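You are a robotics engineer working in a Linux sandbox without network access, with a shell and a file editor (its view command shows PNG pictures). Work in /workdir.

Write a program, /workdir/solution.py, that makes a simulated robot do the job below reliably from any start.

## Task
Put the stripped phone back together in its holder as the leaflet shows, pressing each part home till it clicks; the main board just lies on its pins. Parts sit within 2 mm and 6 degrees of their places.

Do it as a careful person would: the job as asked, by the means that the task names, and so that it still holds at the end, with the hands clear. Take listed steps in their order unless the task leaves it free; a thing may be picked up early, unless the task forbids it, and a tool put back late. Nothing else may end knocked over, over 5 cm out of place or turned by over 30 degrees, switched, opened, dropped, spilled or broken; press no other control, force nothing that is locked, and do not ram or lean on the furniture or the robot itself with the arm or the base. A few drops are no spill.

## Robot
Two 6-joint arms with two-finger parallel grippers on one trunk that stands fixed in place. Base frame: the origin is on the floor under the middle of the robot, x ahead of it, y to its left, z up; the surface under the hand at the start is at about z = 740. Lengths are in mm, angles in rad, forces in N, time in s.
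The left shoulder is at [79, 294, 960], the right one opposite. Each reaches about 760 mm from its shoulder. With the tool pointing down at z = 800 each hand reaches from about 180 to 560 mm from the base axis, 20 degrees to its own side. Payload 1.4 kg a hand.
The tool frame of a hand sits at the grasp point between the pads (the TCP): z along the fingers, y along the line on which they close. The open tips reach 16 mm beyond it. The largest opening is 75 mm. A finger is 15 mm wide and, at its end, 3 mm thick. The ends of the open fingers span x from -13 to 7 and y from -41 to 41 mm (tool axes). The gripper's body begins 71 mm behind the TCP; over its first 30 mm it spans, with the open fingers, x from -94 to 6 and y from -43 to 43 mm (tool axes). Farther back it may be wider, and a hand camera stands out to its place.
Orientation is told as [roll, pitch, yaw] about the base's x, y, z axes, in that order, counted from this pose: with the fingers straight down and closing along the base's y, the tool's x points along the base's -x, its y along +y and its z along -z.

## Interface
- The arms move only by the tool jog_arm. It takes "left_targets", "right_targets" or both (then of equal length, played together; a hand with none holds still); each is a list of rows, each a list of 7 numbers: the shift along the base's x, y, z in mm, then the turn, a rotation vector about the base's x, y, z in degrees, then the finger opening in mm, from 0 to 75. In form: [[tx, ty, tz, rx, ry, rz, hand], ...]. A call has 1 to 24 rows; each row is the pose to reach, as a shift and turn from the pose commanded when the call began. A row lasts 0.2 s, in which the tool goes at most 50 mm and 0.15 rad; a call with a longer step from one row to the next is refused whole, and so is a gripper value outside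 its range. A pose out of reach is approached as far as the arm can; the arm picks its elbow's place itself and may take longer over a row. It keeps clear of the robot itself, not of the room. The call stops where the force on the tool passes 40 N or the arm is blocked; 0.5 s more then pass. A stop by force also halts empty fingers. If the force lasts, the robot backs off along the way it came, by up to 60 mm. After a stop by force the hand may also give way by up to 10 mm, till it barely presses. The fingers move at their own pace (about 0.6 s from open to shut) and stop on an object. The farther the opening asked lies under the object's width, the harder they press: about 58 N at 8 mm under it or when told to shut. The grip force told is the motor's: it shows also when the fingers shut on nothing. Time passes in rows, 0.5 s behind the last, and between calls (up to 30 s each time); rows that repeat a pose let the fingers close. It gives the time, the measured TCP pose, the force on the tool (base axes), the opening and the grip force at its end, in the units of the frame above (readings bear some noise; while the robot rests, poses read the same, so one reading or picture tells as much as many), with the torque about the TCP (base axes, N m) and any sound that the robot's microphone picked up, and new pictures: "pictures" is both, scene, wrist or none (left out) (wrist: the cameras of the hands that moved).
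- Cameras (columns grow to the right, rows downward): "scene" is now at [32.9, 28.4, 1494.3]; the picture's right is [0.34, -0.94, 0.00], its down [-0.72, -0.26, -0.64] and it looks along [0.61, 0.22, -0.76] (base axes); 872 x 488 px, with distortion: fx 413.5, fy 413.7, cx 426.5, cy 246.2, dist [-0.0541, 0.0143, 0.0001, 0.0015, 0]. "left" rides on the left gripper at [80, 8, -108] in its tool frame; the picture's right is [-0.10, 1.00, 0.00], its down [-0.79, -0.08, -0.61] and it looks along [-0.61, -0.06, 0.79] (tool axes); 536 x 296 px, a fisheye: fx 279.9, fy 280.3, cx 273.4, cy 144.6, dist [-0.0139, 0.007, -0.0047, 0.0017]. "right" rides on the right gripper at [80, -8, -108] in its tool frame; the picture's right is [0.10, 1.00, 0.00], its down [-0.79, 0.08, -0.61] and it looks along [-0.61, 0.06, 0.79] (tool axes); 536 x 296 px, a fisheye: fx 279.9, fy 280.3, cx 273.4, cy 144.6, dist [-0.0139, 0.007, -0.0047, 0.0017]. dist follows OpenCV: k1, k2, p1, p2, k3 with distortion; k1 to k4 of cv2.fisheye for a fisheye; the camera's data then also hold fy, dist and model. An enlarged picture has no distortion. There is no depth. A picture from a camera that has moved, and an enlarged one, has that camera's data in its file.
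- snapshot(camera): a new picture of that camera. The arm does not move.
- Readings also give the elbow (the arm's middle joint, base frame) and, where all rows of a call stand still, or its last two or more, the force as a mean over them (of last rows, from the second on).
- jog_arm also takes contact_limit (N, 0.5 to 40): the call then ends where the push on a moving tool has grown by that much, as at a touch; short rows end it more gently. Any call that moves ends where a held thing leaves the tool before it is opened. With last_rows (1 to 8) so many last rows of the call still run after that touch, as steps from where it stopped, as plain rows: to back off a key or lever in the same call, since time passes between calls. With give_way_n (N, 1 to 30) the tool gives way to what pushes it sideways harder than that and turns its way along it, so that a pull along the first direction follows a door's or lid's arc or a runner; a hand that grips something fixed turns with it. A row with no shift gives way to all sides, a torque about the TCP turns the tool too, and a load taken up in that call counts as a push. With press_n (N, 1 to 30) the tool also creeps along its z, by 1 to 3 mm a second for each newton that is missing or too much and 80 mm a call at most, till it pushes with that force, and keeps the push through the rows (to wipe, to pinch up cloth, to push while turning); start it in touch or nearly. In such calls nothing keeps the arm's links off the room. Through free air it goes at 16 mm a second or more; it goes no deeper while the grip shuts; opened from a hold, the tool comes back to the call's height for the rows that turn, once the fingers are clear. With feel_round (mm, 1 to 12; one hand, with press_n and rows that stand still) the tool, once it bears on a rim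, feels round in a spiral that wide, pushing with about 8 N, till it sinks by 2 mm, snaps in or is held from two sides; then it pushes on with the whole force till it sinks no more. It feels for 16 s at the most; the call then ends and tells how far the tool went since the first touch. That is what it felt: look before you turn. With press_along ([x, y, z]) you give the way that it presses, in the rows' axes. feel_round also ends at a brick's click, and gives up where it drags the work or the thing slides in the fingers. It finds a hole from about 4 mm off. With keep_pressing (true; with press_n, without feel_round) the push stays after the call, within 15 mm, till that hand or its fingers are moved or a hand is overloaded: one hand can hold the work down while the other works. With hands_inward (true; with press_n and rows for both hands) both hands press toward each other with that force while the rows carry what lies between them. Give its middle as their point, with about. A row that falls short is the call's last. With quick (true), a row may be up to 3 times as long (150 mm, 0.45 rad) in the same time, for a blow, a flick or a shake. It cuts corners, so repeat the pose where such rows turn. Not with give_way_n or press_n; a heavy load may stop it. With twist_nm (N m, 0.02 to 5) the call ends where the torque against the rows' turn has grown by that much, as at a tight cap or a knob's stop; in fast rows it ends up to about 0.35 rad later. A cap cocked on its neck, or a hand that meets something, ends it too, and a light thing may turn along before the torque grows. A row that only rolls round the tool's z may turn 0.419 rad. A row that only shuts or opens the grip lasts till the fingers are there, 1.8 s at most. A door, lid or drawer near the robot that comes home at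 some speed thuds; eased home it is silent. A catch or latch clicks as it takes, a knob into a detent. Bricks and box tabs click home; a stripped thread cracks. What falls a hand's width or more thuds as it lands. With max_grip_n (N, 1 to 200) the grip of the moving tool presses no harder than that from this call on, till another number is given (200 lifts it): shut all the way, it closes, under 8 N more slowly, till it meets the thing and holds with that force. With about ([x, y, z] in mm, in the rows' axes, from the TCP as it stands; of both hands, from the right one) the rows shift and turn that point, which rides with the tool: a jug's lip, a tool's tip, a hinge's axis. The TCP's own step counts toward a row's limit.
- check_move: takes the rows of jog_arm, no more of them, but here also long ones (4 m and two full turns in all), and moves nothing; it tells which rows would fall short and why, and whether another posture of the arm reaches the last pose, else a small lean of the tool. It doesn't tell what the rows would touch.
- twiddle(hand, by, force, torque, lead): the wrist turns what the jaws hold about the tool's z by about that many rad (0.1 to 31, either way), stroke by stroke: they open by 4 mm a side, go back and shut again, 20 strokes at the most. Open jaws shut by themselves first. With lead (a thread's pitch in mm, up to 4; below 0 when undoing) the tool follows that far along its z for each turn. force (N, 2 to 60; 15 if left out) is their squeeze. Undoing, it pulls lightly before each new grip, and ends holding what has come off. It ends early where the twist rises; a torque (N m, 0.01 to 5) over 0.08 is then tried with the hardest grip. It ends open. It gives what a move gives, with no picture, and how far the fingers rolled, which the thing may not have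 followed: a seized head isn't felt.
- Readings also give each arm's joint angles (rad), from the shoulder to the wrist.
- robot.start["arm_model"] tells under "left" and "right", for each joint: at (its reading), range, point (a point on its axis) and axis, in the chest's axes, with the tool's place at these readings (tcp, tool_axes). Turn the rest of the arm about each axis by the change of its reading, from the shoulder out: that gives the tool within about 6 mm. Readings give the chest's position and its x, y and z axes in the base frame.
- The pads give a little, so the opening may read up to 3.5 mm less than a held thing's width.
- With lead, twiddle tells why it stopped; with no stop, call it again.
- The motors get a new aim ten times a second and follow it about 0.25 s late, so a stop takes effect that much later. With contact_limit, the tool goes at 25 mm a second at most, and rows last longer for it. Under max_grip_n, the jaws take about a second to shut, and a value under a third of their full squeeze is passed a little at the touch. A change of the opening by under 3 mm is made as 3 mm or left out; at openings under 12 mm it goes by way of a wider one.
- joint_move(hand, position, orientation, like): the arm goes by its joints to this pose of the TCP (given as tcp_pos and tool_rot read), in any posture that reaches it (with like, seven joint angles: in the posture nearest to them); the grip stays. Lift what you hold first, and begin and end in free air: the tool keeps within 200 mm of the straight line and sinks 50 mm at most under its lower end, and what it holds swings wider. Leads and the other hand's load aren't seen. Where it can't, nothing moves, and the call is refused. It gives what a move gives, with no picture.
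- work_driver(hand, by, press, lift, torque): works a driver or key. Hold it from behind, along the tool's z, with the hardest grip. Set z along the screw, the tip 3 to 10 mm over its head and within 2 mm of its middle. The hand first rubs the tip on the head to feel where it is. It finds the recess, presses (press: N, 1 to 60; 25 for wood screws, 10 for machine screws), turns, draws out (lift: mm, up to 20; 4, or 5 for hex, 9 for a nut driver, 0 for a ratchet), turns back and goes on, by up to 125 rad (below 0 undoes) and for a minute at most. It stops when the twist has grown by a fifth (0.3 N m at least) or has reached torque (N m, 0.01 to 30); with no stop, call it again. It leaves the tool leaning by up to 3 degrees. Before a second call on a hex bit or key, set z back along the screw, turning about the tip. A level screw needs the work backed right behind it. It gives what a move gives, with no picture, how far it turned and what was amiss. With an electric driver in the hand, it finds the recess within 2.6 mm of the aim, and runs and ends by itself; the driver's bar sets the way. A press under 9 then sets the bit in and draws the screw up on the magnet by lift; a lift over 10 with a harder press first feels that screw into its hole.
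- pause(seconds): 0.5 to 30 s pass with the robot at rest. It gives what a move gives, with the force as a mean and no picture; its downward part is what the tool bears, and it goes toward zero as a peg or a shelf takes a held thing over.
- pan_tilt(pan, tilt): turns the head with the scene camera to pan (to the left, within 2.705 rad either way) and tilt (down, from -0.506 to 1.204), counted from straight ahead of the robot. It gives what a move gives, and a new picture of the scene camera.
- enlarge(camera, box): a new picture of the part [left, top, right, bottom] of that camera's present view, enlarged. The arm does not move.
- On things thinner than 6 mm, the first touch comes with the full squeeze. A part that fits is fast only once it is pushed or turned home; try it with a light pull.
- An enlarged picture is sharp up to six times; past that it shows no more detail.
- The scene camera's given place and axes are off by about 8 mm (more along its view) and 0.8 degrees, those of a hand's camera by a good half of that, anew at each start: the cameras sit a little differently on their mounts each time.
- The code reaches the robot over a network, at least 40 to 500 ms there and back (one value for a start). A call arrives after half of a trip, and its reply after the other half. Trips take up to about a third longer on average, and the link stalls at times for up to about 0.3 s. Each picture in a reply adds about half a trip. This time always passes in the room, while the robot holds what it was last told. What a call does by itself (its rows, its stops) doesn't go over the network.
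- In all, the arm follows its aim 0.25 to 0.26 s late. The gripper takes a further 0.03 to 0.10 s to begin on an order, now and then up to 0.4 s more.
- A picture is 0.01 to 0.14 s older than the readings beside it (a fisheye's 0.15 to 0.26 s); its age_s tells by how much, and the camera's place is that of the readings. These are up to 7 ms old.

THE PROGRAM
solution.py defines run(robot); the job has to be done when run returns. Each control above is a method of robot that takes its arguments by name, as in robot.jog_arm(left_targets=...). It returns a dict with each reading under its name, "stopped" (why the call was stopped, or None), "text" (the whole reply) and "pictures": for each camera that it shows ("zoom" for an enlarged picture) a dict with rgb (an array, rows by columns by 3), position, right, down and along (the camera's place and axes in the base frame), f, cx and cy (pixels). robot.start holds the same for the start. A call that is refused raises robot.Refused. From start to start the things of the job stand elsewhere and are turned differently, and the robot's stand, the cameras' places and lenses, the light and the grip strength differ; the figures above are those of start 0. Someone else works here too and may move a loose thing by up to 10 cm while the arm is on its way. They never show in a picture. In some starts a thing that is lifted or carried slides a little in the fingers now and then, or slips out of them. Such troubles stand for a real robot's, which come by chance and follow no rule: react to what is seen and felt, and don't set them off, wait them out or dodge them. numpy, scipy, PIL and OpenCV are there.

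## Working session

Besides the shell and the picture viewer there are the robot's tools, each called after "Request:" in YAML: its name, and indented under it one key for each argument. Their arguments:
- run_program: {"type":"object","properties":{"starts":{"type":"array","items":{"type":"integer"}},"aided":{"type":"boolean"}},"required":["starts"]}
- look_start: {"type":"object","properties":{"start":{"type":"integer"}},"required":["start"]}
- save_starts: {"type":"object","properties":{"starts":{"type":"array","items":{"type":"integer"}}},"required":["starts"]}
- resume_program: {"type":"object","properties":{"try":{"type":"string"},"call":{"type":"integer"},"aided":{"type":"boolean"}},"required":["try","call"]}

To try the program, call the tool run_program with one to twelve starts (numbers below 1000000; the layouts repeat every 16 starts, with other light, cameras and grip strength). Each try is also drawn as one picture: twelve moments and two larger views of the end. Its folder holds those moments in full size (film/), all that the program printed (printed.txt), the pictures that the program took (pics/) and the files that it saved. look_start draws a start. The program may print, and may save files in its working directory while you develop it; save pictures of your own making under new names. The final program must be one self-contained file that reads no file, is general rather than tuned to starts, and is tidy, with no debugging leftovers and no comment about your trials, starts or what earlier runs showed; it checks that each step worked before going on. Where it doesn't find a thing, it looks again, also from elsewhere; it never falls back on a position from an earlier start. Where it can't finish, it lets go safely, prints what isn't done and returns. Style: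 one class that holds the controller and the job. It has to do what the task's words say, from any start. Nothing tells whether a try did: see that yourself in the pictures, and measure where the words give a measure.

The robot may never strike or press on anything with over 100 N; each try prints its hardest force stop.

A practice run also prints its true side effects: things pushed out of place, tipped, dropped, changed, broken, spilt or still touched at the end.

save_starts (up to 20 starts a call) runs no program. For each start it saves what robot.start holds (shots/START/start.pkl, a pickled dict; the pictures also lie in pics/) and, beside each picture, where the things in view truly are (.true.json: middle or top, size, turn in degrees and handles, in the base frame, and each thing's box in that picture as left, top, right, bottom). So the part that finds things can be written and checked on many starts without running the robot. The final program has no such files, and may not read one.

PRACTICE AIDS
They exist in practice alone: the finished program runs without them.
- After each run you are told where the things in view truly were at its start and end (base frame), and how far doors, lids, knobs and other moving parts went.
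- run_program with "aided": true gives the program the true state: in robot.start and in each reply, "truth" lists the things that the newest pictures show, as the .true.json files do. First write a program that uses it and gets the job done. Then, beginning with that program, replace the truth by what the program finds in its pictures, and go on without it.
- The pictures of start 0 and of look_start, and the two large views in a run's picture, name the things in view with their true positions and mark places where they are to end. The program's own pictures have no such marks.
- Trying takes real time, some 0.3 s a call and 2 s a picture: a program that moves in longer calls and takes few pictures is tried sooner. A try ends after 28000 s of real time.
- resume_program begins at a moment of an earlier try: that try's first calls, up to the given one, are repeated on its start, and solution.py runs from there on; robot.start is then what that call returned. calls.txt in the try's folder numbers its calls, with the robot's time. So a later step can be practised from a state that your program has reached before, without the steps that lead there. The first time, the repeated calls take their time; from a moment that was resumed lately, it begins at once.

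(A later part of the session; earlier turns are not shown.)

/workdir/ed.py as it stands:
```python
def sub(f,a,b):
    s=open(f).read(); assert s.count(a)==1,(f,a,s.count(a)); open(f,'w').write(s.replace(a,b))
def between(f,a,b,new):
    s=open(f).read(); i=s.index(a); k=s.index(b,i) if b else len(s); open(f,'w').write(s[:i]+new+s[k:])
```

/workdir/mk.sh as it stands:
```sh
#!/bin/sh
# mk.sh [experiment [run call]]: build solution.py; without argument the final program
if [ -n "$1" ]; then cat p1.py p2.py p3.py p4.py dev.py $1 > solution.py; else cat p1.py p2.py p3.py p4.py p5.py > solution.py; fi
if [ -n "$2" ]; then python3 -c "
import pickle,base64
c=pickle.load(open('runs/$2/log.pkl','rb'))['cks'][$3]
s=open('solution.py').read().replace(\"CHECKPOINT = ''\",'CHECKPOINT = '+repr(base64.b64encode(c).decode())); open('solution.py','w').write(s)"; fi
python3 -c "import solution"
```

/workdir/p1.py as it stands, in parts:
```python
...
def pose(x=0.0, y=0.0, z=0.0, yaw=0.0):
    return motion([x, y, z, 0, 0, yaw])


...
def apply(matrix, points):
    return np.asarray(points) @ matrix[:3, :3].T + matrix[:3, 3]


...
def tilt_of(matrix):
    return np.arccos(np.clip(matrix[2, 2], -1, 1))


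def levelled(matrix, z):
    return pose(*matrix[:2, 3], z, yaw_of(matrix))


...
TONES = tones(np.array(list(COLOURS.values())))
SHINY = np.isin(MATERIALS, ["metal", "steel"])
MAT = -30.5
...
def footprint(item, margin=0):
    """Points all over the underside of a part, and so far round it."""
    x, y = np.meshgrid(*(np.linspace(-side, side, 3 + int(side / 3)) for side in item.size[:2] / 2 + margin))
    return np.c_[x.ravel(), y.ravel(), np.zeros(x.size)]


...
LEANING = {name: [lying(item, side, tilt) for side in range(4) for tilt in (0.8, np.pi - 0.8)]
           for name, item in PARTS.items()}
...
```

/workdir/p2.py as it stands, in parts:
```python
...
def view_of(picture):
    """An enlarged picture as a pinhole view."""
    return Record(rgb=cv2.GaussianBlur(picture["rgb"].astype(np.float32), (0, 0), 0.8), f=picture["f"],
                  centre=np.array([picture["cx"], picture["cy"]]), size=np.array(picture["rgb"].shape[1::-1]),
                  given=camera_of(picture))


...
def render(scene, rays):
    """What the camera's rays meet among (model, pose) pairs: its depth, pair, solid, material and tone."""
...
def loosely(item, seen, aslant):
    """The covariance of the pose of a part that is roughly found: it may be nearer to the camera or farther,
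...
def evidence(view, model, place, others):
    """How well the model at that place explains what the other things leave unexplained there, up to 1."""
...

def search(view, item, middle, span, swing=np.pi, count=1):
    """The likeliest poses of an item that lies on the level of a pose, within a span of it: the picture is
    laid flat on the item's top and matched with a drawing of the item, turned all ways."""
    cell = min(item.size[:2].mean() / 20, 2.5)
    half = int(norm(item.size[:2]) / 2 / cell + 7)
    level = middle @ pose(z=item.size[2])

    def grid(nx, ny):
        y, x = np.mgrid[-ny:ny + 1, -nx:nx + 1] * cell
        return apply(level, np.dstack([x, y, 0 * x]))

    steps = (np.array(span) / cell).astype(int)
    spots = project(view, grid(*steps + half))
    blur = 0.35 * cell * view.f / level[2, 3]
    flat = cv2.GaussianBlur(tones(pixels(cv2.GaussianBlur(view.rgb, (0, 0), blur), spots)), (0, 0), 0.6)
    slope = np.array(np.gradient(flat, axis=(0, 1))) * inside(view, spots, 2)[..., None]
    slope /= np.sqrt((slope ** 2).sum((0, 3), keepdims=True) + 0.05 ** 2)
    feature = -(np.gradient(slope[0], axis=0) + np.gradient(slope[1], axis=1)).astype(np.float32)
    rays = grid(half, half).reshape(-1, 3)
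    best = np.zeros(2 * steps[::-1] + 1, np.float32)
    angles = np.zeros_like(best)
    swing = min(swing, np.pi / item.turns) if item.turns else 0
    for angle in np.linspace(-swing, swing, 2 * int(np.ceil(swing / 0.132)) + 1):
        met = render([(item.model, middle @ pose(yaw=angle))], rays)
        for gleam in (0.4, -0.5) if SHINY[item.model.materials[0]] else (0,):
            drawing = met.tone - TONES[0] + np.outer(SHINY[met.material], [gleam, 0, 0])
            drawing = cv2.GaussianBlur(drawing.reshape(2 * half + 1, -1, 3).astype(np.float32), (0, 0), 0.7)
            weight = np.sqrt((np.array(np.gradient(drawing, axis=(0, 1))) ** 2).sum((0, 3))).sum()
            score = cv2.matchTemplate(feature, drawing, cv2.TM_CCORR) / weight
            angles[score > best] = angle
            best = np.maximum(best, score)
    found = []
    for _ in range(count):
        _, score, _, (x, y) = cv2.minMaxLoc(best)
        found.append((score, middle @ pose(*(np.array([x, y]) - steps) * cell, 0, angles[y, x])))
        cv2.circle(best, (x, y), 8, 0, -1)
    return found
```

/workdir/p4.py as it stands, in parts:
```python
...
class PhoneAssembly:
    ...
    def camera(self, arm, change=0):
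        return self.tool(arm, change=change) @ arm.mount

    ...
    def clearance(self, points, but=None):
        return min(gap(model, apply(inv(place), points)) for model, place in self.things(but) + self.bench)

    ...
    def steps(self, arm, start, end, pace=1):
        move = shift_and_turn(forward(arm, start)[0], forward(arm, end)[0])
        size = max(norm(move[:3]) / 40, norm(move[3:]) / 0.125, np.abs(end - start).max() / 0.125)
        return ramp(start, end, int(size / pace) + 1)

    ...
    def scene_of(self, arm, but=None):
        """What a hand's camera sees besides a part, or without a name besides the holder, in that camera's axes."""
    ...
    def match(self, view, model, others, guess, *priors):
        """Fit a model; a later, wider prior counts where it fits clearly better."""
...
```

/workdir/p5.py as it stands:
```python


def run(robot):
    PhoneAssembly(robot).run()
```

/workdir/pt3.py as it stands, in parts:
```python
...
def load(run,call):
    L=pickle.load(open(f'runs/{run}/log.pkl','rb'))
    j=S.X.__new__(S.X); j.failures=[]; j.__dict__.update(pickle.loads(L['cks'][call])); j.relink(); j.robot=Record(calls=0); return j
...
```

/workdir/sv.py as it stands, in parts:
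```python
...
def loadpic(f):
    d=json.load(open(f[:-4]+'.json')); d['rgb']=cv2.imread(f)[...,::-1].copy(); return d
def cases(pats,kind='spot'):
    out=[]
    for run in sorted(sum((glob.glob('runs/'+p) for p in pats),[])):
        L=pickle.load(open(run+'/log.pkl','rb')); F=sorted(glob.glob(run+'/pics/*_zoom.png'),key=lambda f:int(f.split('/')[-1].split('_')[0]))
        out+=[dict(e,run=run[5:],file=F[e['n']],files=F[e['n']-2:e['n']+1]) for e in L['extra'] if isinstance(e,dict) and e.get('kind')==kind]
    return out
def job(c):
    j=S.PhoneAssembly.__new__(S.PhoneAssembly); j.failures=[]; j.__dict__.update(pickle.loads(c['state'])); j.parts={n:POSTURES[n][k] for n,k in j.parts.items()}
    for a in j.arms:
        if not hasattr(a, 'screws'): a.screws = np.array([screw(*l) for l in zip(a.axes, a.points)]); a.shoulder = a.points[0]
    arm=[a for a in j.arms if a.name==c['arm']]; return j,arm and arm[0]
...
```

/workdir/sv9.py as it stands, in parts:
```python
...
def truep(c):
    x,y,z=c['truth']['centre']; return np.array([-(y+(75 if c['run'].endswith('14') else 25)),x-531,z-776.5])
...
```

View /workdir/pics/v.png

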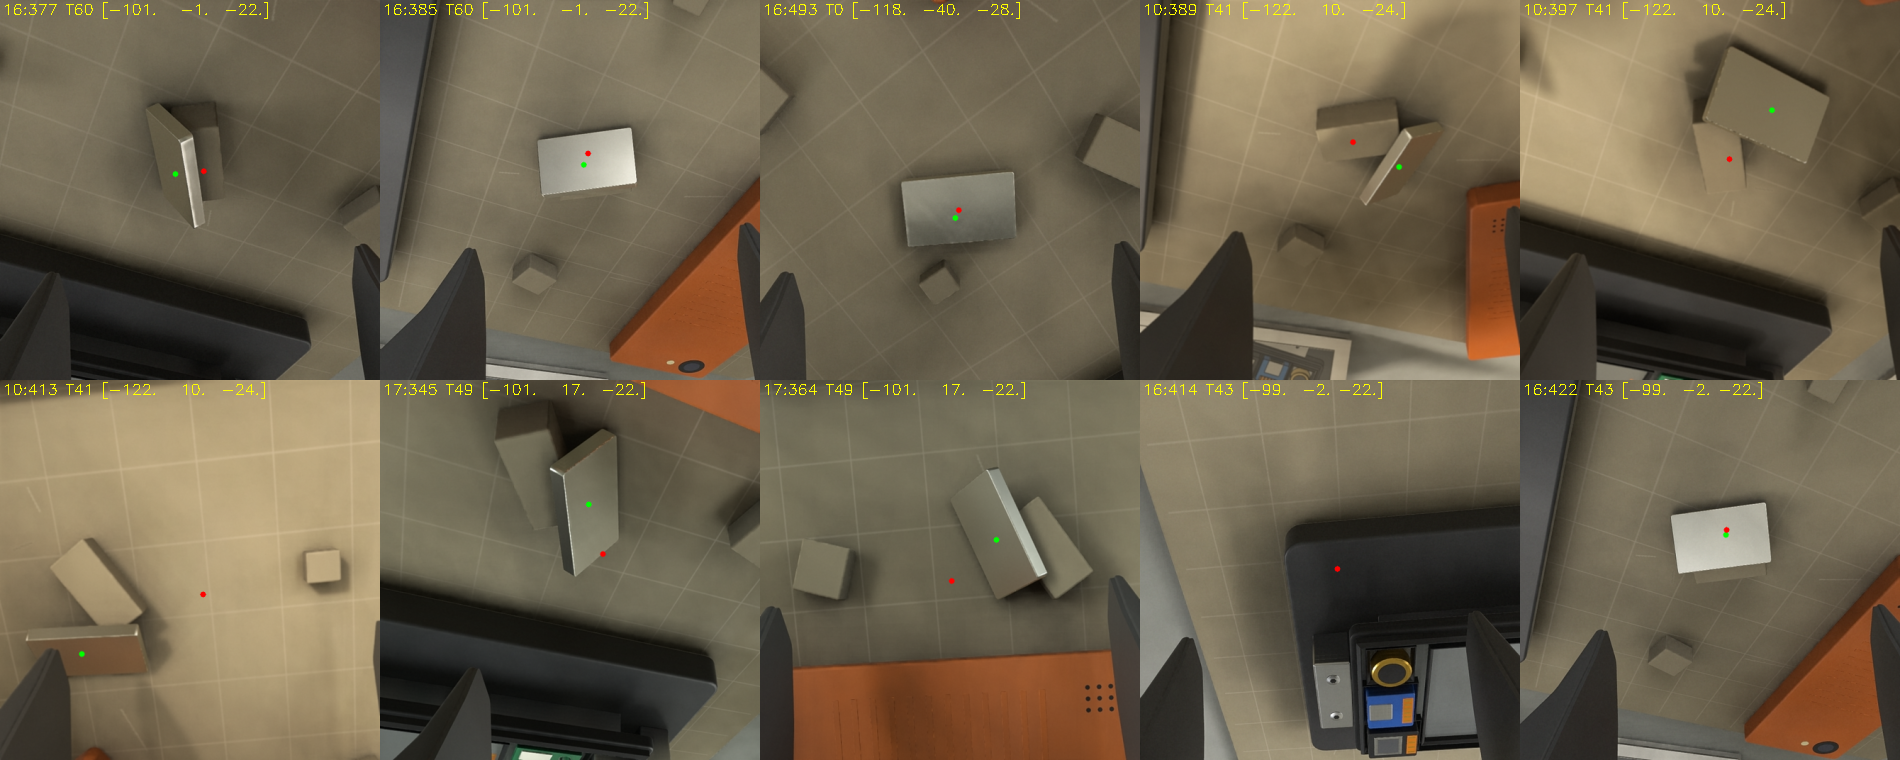

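```bash
cd /workdir && python3 - <<'E'
from ed import *
sub('p2.py','''def search(view, item, middle, span, swing=np.pi, count=1):
    """The likeliest poses of an item that lies on the level of a pose, within a span of it: the picture is
    laid flat on the item's top and matched with a drawing of the item, turned all ways."""''','''def directions(slope):
    """Which way edges run, whichever of their sides is the brighter."""
    return np.dstack([(slope[0] ** 2 - slope[1] ** 2).sum(2), 2 * (slope[0] * slope[1]).sum(2)]).astype(np.float32)


def search(view, item, middle, span, swing=np.pi, count=1, mirror=False):
    """The likeliest poses of an item that lies on the level of a pose, within a span of it: the picture is
    laid flat on the item's top and matched with a drawing of the item, turned all ways. Of a mirror, which
    may have any tone, only the edges count."""''')
between('p2.py','''    feature = -(np.gradient(slope[0]''','''    found = []
    for _ in range(count):''','''    feature = directions(slope) if mirror else -(np.gradient(slope[0], axis=0) + np.gradient(slope[1], axis=1))
    rays = grid(half, half).reshape(-1, 3)
    best = np.zeros(2 * steps[::-1] + 1, np.float32)
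    angles = np.zeros_like(best)
    swing = min(swing, np.pi / item.turns) if item.turns else 0
    for angle in np.linspace(-swing, swing, 2 * int(np.ceil(swing / 0.132)) + 1):
        met = render([(item.model, middle @ pose(yaw=angle))], rays)
        for gleam in (0.4, -0.5) if SHINY[item.model.materials[0]] and not mirror else (0.4 * mirror,):
            drawing = met.tone - TONES[0] + np.outer(SHINY[met.material], [gleam, 0, 0])
            drawing = cv2.GaussianBlur(drawing.reshape(2 * half + 1, -1, 3).astype(np.float32), (0, 0), 0.7)
            edges = np.array(np.gradient(drawing, axis=(0, 1)))
            strength = np.sqrt((edges ** 2).sum((0, 3), keepdims=True))
            if mirror:
                drawing = directions(edges / np.sqrt(strength + 1e-6))
            score = cv2.matchTemplate(feature.astype(np.float32), drawing, cv2.TM_CCORR) / strength.sum()
            angles[score > best] = angle
            best = np.maximum(best, score)
''')
E
./mk.sh x10.py; cat > ln1.py <<'E'
from sv9 import *
def work2(c):
    j,arm=job(c); name=c['name']; view=view_of(loadpic(c['file'])); cam=j.camera(arm); scene=j.scene_of(arm,name); place=j.places[name]; out=f"{c['run'][2:]}:{c['call']} T{c['truth']['tilt']}"
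    for mirror in (False,True):
        R=[]
        for item in LEANING[name][0:4:2]:
            for s,g in search(view,item,inv(cam)@levelled(place,MAT),(35,35),count=5,mirror=mirror):
                r=j.match(view,item.model,scene,g,loosely(item,g,True)); e=evidence(view,item.model,r.place,scene)
                w=r.share*min(1,r.count/45)+.5*e+.3*np.log((1+r.share*r.count)/50)-.15-.03*max(0,abs(j.clearance(apply(cam@r.place,footprint(item)),name))-2)
                real=cam@r.place@item.frame; R.append((w,r.share,e,s,np.degrees(tilt_of(real)),apply(real,[0,0,2])-truep(c)))
        b=max(R,key=lambda r:r[0]); out+=f" | w{b[0]:.2f} s{b[1]:.2f} e{b[2]:.2f} t{b[4]:.0f} {b[5].round().astype(int).tolist()}"
    return out
if __name__=='__main__':
    D=[]
    for c in cases(['042*','043*','044*']):
        if c['name']=='shield' and 30<c['truth']['tilt']<70:
            j,arm=job(c); at=j.places['shield'][:3,3]
            if norm((truep(c)-at)[:2])<36 and not (c['run'][:3]=='042' and 'main board' not in j.done): D.append(c)
    print(len(D))
    with mp.Pool(2) as P: print(*P.map(work2,D[-36:],1),sep='\n')
E
OMP_NUM_THREADS=1 timeout 200 python3 ln1.py; python3 - <<'E'
import pickle,numpy as np
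for r,a,n in (('044_start16','right',469),('043_start3','left',408)):
    L=pickle.load(open(f'/workdir/runs/{r}/log.pkl','rb'))['log']
    for k,kw,x in L[n-3:n+2]: print(k,np.round(kw[a+'_targets'][-1][:3],1),x[a+'_tcp_pos'],x[a+'_joint angles'],x[a+'_contact_force'])
E
```

```text
15
2_start1:141 T48 | w0.78 s0.81 e0.26 t49 [-1, 1, -1] | w0.83 s0.83 e0.12 t36 [-3, 4, -1]
2_start1:145 T48 | w1.12 s0.98 e0.68 t45 [-2, 2, -3] | w1.12 s0.98 e0.68 t45 [-2, 2, -3]
2_start1:150 T48 | w0.51 s0.90 e0.53 t63 [-3, -1, -6] | w0.70 s0.90 e0.41 t63 [-2, -3, -3]
2_start1:155 T48 | w0.43 s0.51 e0.30 t65 [4, 39, 9] | w0.30 s0.41 e0.29 t69 [4, 39, 9]
2_start10:222 T65 | w0.42 s0.51 e0.48 t42 [18, -12, -2] | w0.05 s0.37 e0.02 t50 [50, -13, 1]
2_start13:166 T41 | w0.60 s0.97 e0.59 t33 [-4, 6, -1] | w0.89 s0.98 e0.40 t43 [-3, 5, -2]
2_start13:174 T41 | w0.12 s0.49 e0.08 t25 [27, 31, 6] | w0.45 s0.66 e0.06 t40 [-8, -2, 0]
2_start8:610 T41 | w0.26 s0.39 e0.31 t42 [11, -14, 3] | w-0.25 s0.81 e0.04 t52 [25, 17, 4]
4_start10:389 T41 | w0.10 s0.73 e0.21 t49 [22, -20, 13] | w0.35 s0.57 e0.06 t48 [54, -5, 3]
4_start10:397 T41 | w0.51 s0.73 e0.04 t47 [0, -1, -2] | w0.61 s0.75 e0.13 t49 [58, -4, 2]
4_start16:377 T60 | w0.47 s0.65 e-0.01 t40 [31, -11, -5] | w0.28 s0.46 e0.16 t51 [34, 21, 5]
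4_start16:385 T60 | w0.85 s0.75 e0.64 t56 [-2, 2, -3] | w0.85 s0.75 e0.64 t56 [-2, 2, -3]
4_start16:422 T43 | w1.06 s1.00 e0.83 t44 [0, 4, -2] | w1.06 s1.00 e0.83 t44 [0, 4, -2]
4_start17:345 T49 | w0.62 s0.74 e0.03 t49 [2, 0, -2] | w0.58 s0.82 e0.13 t47 [52, 19, -12]
4_start17:364 T49 | w0.51 s0.67 e0.05 t48 [-21, 39, 7] | w0.42 s0.62 e0.05 t46 [-21, 41, 3]
jog_arm [-1.7  0.3 -2.5] [493.6, 95.5, 771.9] [0.719, 1.159, 0.0, 0.904, 0.567, 1.428, -0.284] [-4.0, -3.4, -0.1]
jog_arm [ 0.5 -2.8 -5. ] [493.8, 95.4, 772.0] [0.719, 1.159, 0.0, 0.904, 0.567, 1.428, -0.284] [-0.4, 0.5, -0.1]
jog_arm [-11.7 -10.5 -42.1] [493.9, 94.5, 769.9] [0.717, 1.164, 0.0, 0.902, 0.567, 1.428, -0.284] [-4.6, -3.5, 8.1]
jog_arm [12.   9.5 40.1] [494.3, 94.8, 771.9] [0.719, 1.161, 0.0, 0.902, 0.569, 1.428, -0.284] [-1.0, -1.0, 2.8]
jog_arm [0. 0. 0.] [494.3, 94.8, 772.0] [0.719, 1.161, 0.0, 0.902, 0.569, 1.429, -0.284] [0.4, 0.5, 0.0]
jog_arm [0.8 0.4 1.3] [566.7, 34.6, 772.5] [0.288, 1.241, 0.0, 0.867, 0.846, 1.121, 1.85] [1.6, -0.8, 0.1]
jog_arm [-1.2 -0.5 -3.1] [566.3, 34.1, 772.2] [0.29, 1.241, 0.0, 0.866, 0.846, 1.119, 1.85] [0.2, -0.1, -0.2]
jog_arm [-12.4   3.1 -33.2] [564.9, 32.8, 769.9] [0.288, 1.248, 0.0, 0.867, 0.843, 1.105, 1.85] [-8.2, 2.8, 6.2]
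jog_arm [10.6 -4.9 30.6] [565.3, 32.4, 771.5] [0.29, 1.246, 0.0, 0.866, 0.843, 1.105, 1.85] [-1.8, 1.6, 0.7]
jog_arm [0. 0. 0.] [565.5, 32.1, 771.8] [0.29, 1.246, 0.0, 0.866, 0.843, 1.105, 1.85] [4.1, -0.2, 0.4]
```

```bash
cd /workdir; cat mk.sh; wc -l p1.py p2.py p3.py p4.py p5.py; diff p2.py p2_v11b.py
```

```text
#!/bin/sh
# mk.sh [experiment [run call]]: build solution.py; without argument the final program
if [ -n "$1" ]; then cat p1.py p2.py p3.py p4.py dev.py $1 > solution.py; else cat p1.py p2.py p3.py p4.py p5.py > solution.py; fi
if [ -n "$2" ]; then python3 -c "
import pickle,base64
c=pickle.load(open('runs/$2/log.pkl','rb'))['cks'][$3]
s=open('solution.py').read().replace(\"CHECKPOINT = ''\",'CHECKPOINT = '+repr(base64.b64encode(c).decode())); open('solution.py','w').write(s)"; fi
python3 -c "import solution"
  345 p1.py
  284 p2.py
   60 p3.py
  980 p4.py
    4 p5.py
 1673 total
213,225d212
< def hollow(view, item, place):
<     """Whether the top of a plain box shows a rim: a step in brightness that runs along one of its sides."""
<     for side in range(4):
<         width, length = np.roll(item.size[:2], side)
<         x, y = np.meshgrid(np.linspace(-0.3, 0.3, 15) * width, length / 2 - np.arange(1, 6, 0.25))
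<         strip = apply(place @ pose(z=item.size[2], yaw=side * np.pi / 2), np.dstack([x, y, 0 * x]))
<         brightness = tones(pixels(view.rgb, project(view, strip)))[..., 0]
<         steps = np.median(brightness[3:] - brightness[:-3], axis=1)
<         if np.abs(steps - np.median(steps)).max() > 0.12:
<             return True
<     return False
< 
< 
239,244c226
< def directions(slope):
<     """Which way edges run, whichever of their sides is the brighter."""
<     return np.dstack([(slope[0] ** 2 - slope[1] ** 2).sum(2), 2 * (slope[0] * slope[1]).sum(2)]).astype(np.float32)
< 
< 
< def search(view, item, middle, span, swing=np.pi, count=1, mirror=False):
---
> def search(view, item, middle, span, swing=np.pi, count=1):
246,247c228
<     laid flat on the item's top and matched with a drawing of the item, turned all ways. Of a mirror, which
<     may have any tone, only the edges count."""
---
>     laid flat on the item's top and matched with a drawing of the item, turned all ways."""
262c243
<     feature = directions(slope) if mirror else -(np.gradient(slope[0], axis=0) + np.gradient(slope[1], axis=1))
---
>     feature = -(np.gradient(slope[0], axis=0) + np.gradient(slope[1], axis=1)).astype(np.float32)
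269c250
<         for gleam in (0.4, -0.5) if SHINY[item.model.materials[0]] and not mirror else (0.4 * mirror,):
---
>         for gleam in (0.4, -0.5) if SHINY[item.model.materials[0]] else (0,):
272,276c253,254
<             edges = np.array(np.gradient(drawing, axis=(0, 1)))
<             strength = np.sqrt((edges ** 2).sum((0, 3), keepdims=True))
<             if mirror:
<                 drawing = directions(edges / np.sqrt(strength + 1e-6))
<             score = cv2.matchTemplate(feature.astype(np.float32), drawing, cv2.TM_CCORR) / strength.sum()
---
>             weight = np.sqrt((np.array(np.gradient(drawing, axis=(0, 1))) ** 2).sum((0, 3))).sum()
>             score = cv2.matchTemplate(feature, drawing, cv2.TM_CCORR) / weight
```

```bash
cd /workdir; sed -n 1,420p p4.py
```

```text
# ------------------------------------------------------------------------------------------ the job

SAFE = 38.0
HOVER = 16.0
PROUD = 1.5
PRESSES = (12, 16, 19)
PARKED = np.array([-0.3, 0.05, 1.8, 1.25, 1.57, -0.3])
WOBBLE = variances(0.7, 0.7, 0.7, 0.004, 0.004, 0.004)
STEPS_FOR_A_PART = 60


class Trouble(Exception):
    """A step has not worked."""


class PhoneAssembly:
    """Finds the parts, and puts them into the phone one by one.

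    A Kalman filter holds the phone's place in the base frame and, for each arm, the offsets of its joints, of its
    camera, and what remains near its present posture. Every picture of a thing at a known height corrects it.
    """

    def __init__(self, robot):
        self.robot = robot
        self.reading = robot.start
        self.arms = [self.new_arm(name, 4 + 18 * k) for k, name in enumerate(("left", "right"))]
        self.frames = {name: np.array(picture["rgb"].shape[1::-1]) for name, picture in robot.start["pictures"].items()}
        self.pans = [0.0, 0.2, -0.2]
        self.state = np.zeros(40)
        self.spread = variances(12, 12, 12, 0.02, *np.repeat([0.035, 0.035, 0.8, 0.006, 0.7, 0.004] * 2, 3))
        self.landmark = None
        self.head_error = np.eye(4)
        self.adrift = True
        self.jolted = True
        self.bench = []
        self.parts = dict(PARTS)
        self.places = {}
        self.vague = set()
        self.misses = []
        self.failures = []
        self.plan = None
        self.clicks = 0
        self.presses = 0
        self.popped = False
        self.done = []
        self.phone = HOLDER.model

    def new_arm(self, name, first):
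        model, picture = self.reading["arm_model"][name], self.reading["pictures"][name]
        zero, (low, high) = np.array(model["at"])[JOINTS], np.array(model["range"])[JOINTS].T
        screws = np.array([screw(*line) for line in np.stack([model["axis"], model["point"]], 1)[JOINTS]])
        return Record(name=name, side=1 if name == "right" else -1, zero=zero, screws=screws,
                      low=low + [0.12, 0.12, 0.35, 0.12, 0.12, 0.12], high=high - 0.12,
                      shoulder=model["point"][0], tool=axes_at(model["tool_axes"], model["tcp"]),
                      chest=axes_at(self.reading["chest axes"], self.reading["chest position"]),
                      lens=Record(f=picture["f"], centre=np.array([picture["cx"], picture["cy"]])),
                      mount=inv(tool_read(self.reading, name)) @ camera_of(picture),
                      offsets=slice(first, first + 6), slack=slice(first + 6, first + 12),
                      local=slice(first + 12, first + 18),
                      command=zero, angles=zero, opening=min(75.0, self.reading[name + "_opening"]),
                      friction=FRICTION.copy(), calibrated=False, load=None)

    # -- the whole job

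    def run(self):
        try:
            for name in PARTS:
                self.assemble(name)
        except Trouble as trouble:
            print(f"Given up: {trouble}. Not fitted: {', '.join(name for name in PARTS if name not in self.done)}.")
        else:
            print("The phone is back together.")
        finally:
            self.stand_clear()

    def assemble(self, name):
        """Take the step that the state of things calls for, till the part is home."""
        self.clicks, self.presses, self.misses, self.failures = 0, 0, [], []
        for step in itertools.count():
            if name in self.done and not self.popped:
                return
            if step == STEPS_FOR_A_PART:
                raise Trouble(f"the {name} does not go home")
            try:
                self.next_step(name)
            except (Trouble, LinAlgError, cv2.error) as trouble:
                print(f"With the {name}: {trouble}.")

    def next_step(self, name):
        untried = [arm for arm in self.arms if not arm.calibrated]
        if self.jolted:
            self.anchor()
        elif self.adrift:
            self.survey()
        elif untried:
            self.calibrate(untried[0])
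        elif self.plan and self.plan.arm.load:
            self.deliver(self.plan.arm)
        elif name in self.done:
            self.press_again(self.plan.arm)
        elif self.is_home(name):
            self.done.append(name)
            self.places.pop(name, None)
            self.phone = build(*self.phone.solids, *placed(PARTS[name].model.solids, PARTS[name].seat), shade=0)
        elif name not in self.places:
            self.find(name)
        elif name in self.vague:
            self.examine(name)
        elif self.worth_pressing(name):
            self.press_home(self.plan.arm, name)
        else:
            self.pick(name)

    def is_home(self, name):
        """Whether the part has clicked or, if it is one that does not, is seen to lie flat in its place."""
        if PARTS[name].clicks:
            return self.clicks > 0
        return self.in_guides(name) and self.astray(name, self.places[name])[1] < 1.2

    def worth_pressing(self, name):
        return self.in_guides(name) and self.presses < 3

    def stand_clear(self):
        """Lay down what is still held, and take the hands away."""
        for arm in self.arms * 2:
            try:
                if arm.load:
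                    self.set_aside(arm)
                self.park(arm)
            except Trouble as trouble:
                print(f"In standing clear: {trouble}.")

    # -- where things are

    def tool(self, arm, angles=None, change=0):
        state = self.state + change
        angles = arm.angles if angles is None else angles
        flange = forward(arm, angles + state[arm.offsets])[0]
        return inv(pose(*state[:4])) @ flange @ motion(state[arm.slack] + state[arm.local])

    def camera(self, arm, change=0):
        return self.tool(arm, change=change) @ arm.mount

    def offset(self, arm, held, goal):
        return twist_of(inv(goal) @ self.tool(arm) @ held)

    def angles_for(self, arm, tool):
        flange = pose(*self.state[:4]) @ tool @ inv(motion(self.state[arm.slack] + self.state[arm.local]))
        angles = backward(arm, flange)
        return None if angles is None else angles - self.state[arm.offsets]

    def nearest(self, arm, tool, room=0.13):
        """The angles for that pose, drawn toward the shoulder as far as is needed to reach it."""
        inward = (apply(inv(pose(*self.state[:4])) @ arm.chest, arm.shoulder) - tool[:3, 3]) * [1, 1, 0]
        for share in np.arange(0, 0.4, 0.02):
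            angles = self.angles_for(arm, pose(*inward * share) @ tool)
            if leeway(arm, angles) > room:
                return angles
        raise Trouble("the place is out of reach")

    def width(self, arm):
        return self.reading[arm.name + "_opening"]

    def lowest(self, arm, angles):
        """The height of the lowest point of the hand and of what it holds."""
        points = hand_points(self.width(arm))
        if arm.load:
            points = np.vstack([points, self.corners(arm.load.name, arm.load.place)])
        return apply(self.tool(arm, angles), points)[:, 2].min()

    def raised(self, arm, angles, height):
        """These angles with the shoulder raised till nothing is under that height."""
        for _ in range(3):
            angles = angles - SHOULDER * max(0, height - self.lowest(arm, angles)) / 540
        return angles

    def corners(self, name, place, margin=0):
        size = self.parts[name].size
        return apply(place, prism(rect(0, 0, *size[:2] + 2 * margin), 0, size[2]))

    def things(self, but=None):
        """The holder with what is fitted, and the loose parts, as (model, pose) pairs."""
        parts = [(self.parts[name].model, place) for name, place in self.places.items() if name != but]
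        return [(self.phone, np.eye(4))] + parts

    def clearance(self, points, but=None):
        return min(gap(model, apply(inv(place), points)) for model, place in self.things(but) + self.bench)

    def ground(self, name, place, item=None, margin=-2):
        """The height of the highest thing under a part at that place."""
        above = apply(levelled(place, 100), footprint(item or PARTS[name], margin))
        return 100 - min(trace(model, apply(inv(there), above), np.tile(-there[2, :3], (len(above), 1)))[0].min()
                         for model, there in self.things(name) + self.bench)

    def astray(self, name, place):
        """How far the corners of a part at that place are from their seat: sideways, and in height."""
        seat = PARTS[name].seat
        if PARTS[name].turns != 1:
            pitch = 2 * np.pi / (PARTS[name].turns or 360)
            seat = seat @ pose(yaw=pitch * np.rint(yaw_of(place) / pitch))
        errors = np.abs(self.corners(name, place) - self.corners(name, seat))[:4]
        return errors[:, :2].max(), errors[:, 2].max()

    def in_guides(self, name):
        if name not in self.places or name in self.vague or self.parts[name].tilt:
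            return False
        item, place = PARTS[name], self.places[name]
        aside, above = self.astray(name, place)
        return aside < 1.7 and above < item.mouth + 2.5 and (tilt_of(place) < 0.16 or not item.clicks)

    def settled(self, arm, name, place):
        """That pose, drawn along the line of sight toward the height at which a part stands in its guides, if it
        fits them better there: a picture tells the distance of a small part least well."""
        item, ray = PARTS[name], place[:3, 3] - self.camera(arm)[:3, 3]
        doubt = item.clicks * 40 / item.size.max() / norm(ray)
        slide = ray * np.clip((item.seat[2, 3] + PROUD - place[2, 3]) / ray[2], -doubt, doubt)
        return min((pose(*share * slide) @ place for share in (0, 0.5, 1)), key=lambda there: self.astray(name, there))

    def room_for(self, name, tool, width, least, most):
        """How much wider than a part the fingers may open at that pose, between these limits."""
        needed = min(0.3, self.clearance(apply(tool, hand_points(width)), name) - 0.3)
        for spare in np.arange(least, most + 4):
            if self.clearance(apply(tool, hand_points(width + spare)), name) < needed:
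                break
        return max(least, spare - 3)

    # -- moving

    def play(self, arm, path, opening=None, **options):
        """Command these joint angles, one set to a row, with rows between where they lie far apart."""
        arm.opening = arm.opening if opening is None else float(np.clip(opening, 0, 75))
        path = list(np.clip(path, arm.low - 0.06, arm.high + 0.06))
        path = [angles for start, end in zip([arm.command, *path], path)
                for angles in self.steps(arm, start, end, 3 if options.get("quick") else 1)]
        for first in range(0, len(path), 24):
            start, stretch = forward(arm, arm.command)[0], path[first:first + 24]
            rows = [[*shift_and_turn(start, forward(arm, angles)[0]) * np.repeat([1, 180 / np.pi], 3), arm.opening]
                    for angles in stretch]
            self.order("jog_arm", **{arm.name + "_targets": np.array(rows).tolist()}, **options)
            arm.command = stretch[-1]
            halted = self.reading["stopped"] or "out of reach" in self.reading["text"]
            if halted:
                self.jolted = True
                for each in self.arms:
                    each.command = each.angles
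            if arm.load and self.width(arm) < arm.load.width - 4:
                self.lose(arm.load.name, self.tool(arm) @ arm.load.place)
                arm.load = None
                raise Trouble("it has slipped out of the fingers")
            if halted:
                raise Trouble(f"the {arm.name} arm was stopped")

    def anchor(self):
        """Lift the hands free and command the poses that they have: after a stop it is not known from where
        the rows count."""
        self.jolted = False
        for arm in self.arms:
            self.lift(arm, HOVER)
            arm.command, arm.friction = arm.angles, FRICTION.copy()
            self.order("joint_move", hand=arm.name, position=self.reading[arm.name + "_tcp_pos"],
                       orientation=self.reading[arm.name + "_tool_rot"], like=self.reading[arm.name + "_joint angles"])

    def order(self, control, **arguments):
        try:
            self.take(getattr(self.robot, control)(**arguments))
        except self.robot.Refused as refusal:
            raise Trouble(f"a move was refused ({refusal})") from refusal

    def take(self, reading):
        """Take in new readings; what was learned about a posture fades as the arm leaves it."""
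        self.reading = reading
        heard = str(reading.get("heard"))
        clicks = self.clicks + heard.count("snap") - heard.count("pop")
        self.clicks, self.popped = max(clicks, 0), self.popped or clicks < 0
        for arm in self.arms:
            angles = backward(arm, tool_read(reading, arm.name), self.joints(arm))
            angles = self.joints(arm) if angles is None else angles
            kept = np.exp(-norm(angles - arm.angles) / 0.3)
            self.state[arm.local] *= kept
            self.spread[arm.local] *= kept
            self.spread[:, arm.local] *= kept
            self.spread[arm.local, arm.local] += (1 - kept ** 2) * WOBBLE
            arm.angles = angles

    def joints(self, arm):
        return np.array(self.reading[arm.name + "_joint angles"])[JOINTS]

    def steps(self, arm, start, end, pace=1):
        move = shift_and_turn(forward(arm, start)[0], forward(arm, end)[0])
        size = max(norm(move[:3]) / 40, norm(move[3:]) / 0.125, np.abs(end - start).max() / 0.125)
        return ramp(start, end, int(size / pace) + 1)

    def move(self, arm, *corners, opening=None):
        """Go through these sets of angles, and in the end as much farther as friction holds the joints back."""
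        corners = [arm.command, *corners]
        path = [angles for start, end in zip(corners, corners[1:]) if norm(end - start) > 1e-3
                for angles in self.steps(arm, start, end)]
        goal, way = corners[-1], np.zeros(6)
        for angles in [arm.angles, *path]:
            way = np.where(np.abs(goal - angles) > 0.012, np.sign(goal - angles), way)
        beyond = goal + SLIDING_SHARE * way * arm.friction[(way > 0).astype(int), np.arange(6)]
        self.play(arm, path + [beyond] * 2 + [goal], opening)

    def travel(self, arm, goal, opening=None):
        """Go to these angles over everything on the mat, with the other arm out of the way."""
        for other in self.arms:
            if other is not arm and goal is not PARKED:
                self.park(other)
        way = [arm.command, *self.steps(arm, arm.command, goal)]
        if self.bench:
            way = [self.raised(arm, angles, SAFE) for angles in way]
        self.move(arm, *way, goal, opening=opening)

    def park(self, arm):
        if norm(arm.command - PARKED) > 0.01:
            self.travel(arm, PARKED)

    def lift(self, arm, height):
        """Raise the shoulder till the hand and its load are really that high."""
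        for more in (10, 18, 26):
            if self.lowest(arm, arm.angles) < height:
                self.move(arm, self.raised(arm, arm.angles, height + more))

    def strained(self, arm):
        return np.abs((arm.command - arm.angles) / FRICTION.mean(0)).max() > 0.15

    def relax(self, arm):
        """Take the strain off the joints, so that their play rests in its middle."""
        if self.strained(arm):
            self.play(arm, [arm.angles])

    def nudge(self, arm, step):
        """Turn joints by small steps with a pulse that just overcomes their friction, and learn how great that is."""
        rest, before, way = arm.angles, self.joints(arm), np.sign(step)
        kind = (way > 0).astype(int), np.arange(6)
        self.play(arm, [rest + way * arm.friction[kind] + step / PULSE_SHARE, rest], quick=True)
        gone = (self.joints(arm) - before) * way
        short = np.where(gone < 0.0015, np.abs(step) + 0.001, np.abs(step) - gone) * np.abs(way)
        arm.friction[kind] = np.clip(arm.friction[kind] + 0.8 * np.clip(short, -0.007, 0.007),
                                     0.5 * FRICTION[kind], 2 * FRICTION[kind])

    def line_up(self, arm, held, goal, weights, tolerance, above=0.0):
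        """Nudge a pose in the hand to a goal, or so far above it that lowering the shoulder takes it there.
        The weights say what each part of the error counts. It ends where no nudge promises to gain the tolerance."""
        known = arm.friction.copy()
        for attempt in range(24):
            error, slope = slopes(lambda change: twist_of(inv(goal) @ self.tool(arm, arm.angles + change) @ held), 6)
            mix = np.eye(6)
            if above:
                mix[:, 2] -= slope[:, 1] / slope[2, 1] * (np.arange(6) != 2)
            mix *= np.array(weights)[:, None]
            error, slope = mix @ error - [0, 0, weights[2] * above, 0, 0, 0], mix @ slope
            left, step = min(self.corrections(arm, error, slope), key=lambda option: option[0])
            if error @ error - left > (tolerance * (1 + attempt / 6)) ** 2:
                if np.abs(step).max() > 0.03:
                    self.move(arm, arm.angles + step * np.where(SHOULDER & (step > 0), 0.6, 1))
                else:
                    self.nudge(arm, step * np.where(SHOULDER & (step > 0), 0.8, 1))
            elif norm(error) > 2.5 + tolerance:
                break
            elif self.strained(arm):
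                self.relax(arm)
            else:
                # So many nudges mean an obstacle, which tells nothing about the friction.
                arm.friction = known if attempt > 12 else arm.friction
                return
        self.jolted = True
        raise Trouble("the hand does not line up")

    def corrections(self, arm, error, slope):
        """For each choice of joints: the squared error to be expected after their best step, and that step."""
        least, most = np.minimum(arm.low - arm.angles, 0), np.maximum(arm.high - arm.angles, 0)
        for chosen in map(np.array, itertools.product([False, True], repeat=6)):
            step, free = np.zeros(6), chosen.copy()
            for _ in range(2):
                share = slope[:, free]
                rest = error + slope @ (step * ~free)
                step[free] = -solve(share.T @ share + 60 * np.eye(free.sum()), share.T @ rest)
                free &= (least < step) & (step < most)
                step = np.clip(step, least, most)
            yield norm(error + slope @ step) ** 2 + 0.4 * norm(slope * SCATTER * chosen) ** 2, step

    def hover(self, arm, tool, height, opening=None):
        """Come to rest over a pose of the tool, with only the shoulder raised."""
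        self.travel(arm, self.raised(arm, self.nearest(arm, tool, 0), height), opening)

    def touch_down(self, arm, held, goal, shake=True):
        """Lower the shoulder alone till the hand bears lightly, and shake the friction out of the wrist."""
        aim = arm.angles + SHOULDER * (arm.friction[1, 1] + 0.006 + self.offset(arm, held, goal)[2] / 500)
        ways = [[1, 0, 0, 1, 1, 1], [-1, 0, 0, 1, -1, -1], [1, 0, 0, -1, 1, -1], [-1, 0, 0, -1, -1, 1]]
        shaking = list(aim + arm.friction.mean(0) * [0.8, 0, 0, 1, 1, 1] * ways) if shake else []
        self.play(arm, ramp(arm.angles, aim, 5) + [aim] * 2 + shaking + [aim])
        self.unsettle(arm)

    def unsettle(self, arm):
        """A push bends the arm by more than its readings tell, and may shift the holder."""
        self.spread[arm.local, arm.local] += 2 * WOBBLE
        self.spread[:4, :4] += variances(0.4, 0.4, 0, 0.003)

    def set_fingers(self, arm, opening):
        self.play(arm, [arm.command] * 3, opening)

    # -- looking

    def enlarge(self, camera, middle, width, height):
        limit = self.frames[camera]
        size = np.minimum([width, height], limit)
        corner = np.clip(middle - size / 2, 0, limit - size)
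        reply = self.robot.enlarge(camera=camera, box=[int(value) for value in (*corner, *corner + size)])
        return view_of(reply["pictures"]["zoom"])

    def look(self, arm, points, widest=200):
        """An enlarged picture of these points from a hand's camera."""
        self.relax(arm)
        seen = apply(inv(self.camera(arm)), points)
        aside = norm(seen[:, :2], axis=1, keepdims=True)
        spots = seen[:, :2] / aside * np.arctan2(aside, seen[:, 2:]) * arm.lens.f + arm.lens.centre
        size = np.clip(np.ptp(spots, axis=0).max(), 90, widest)
```

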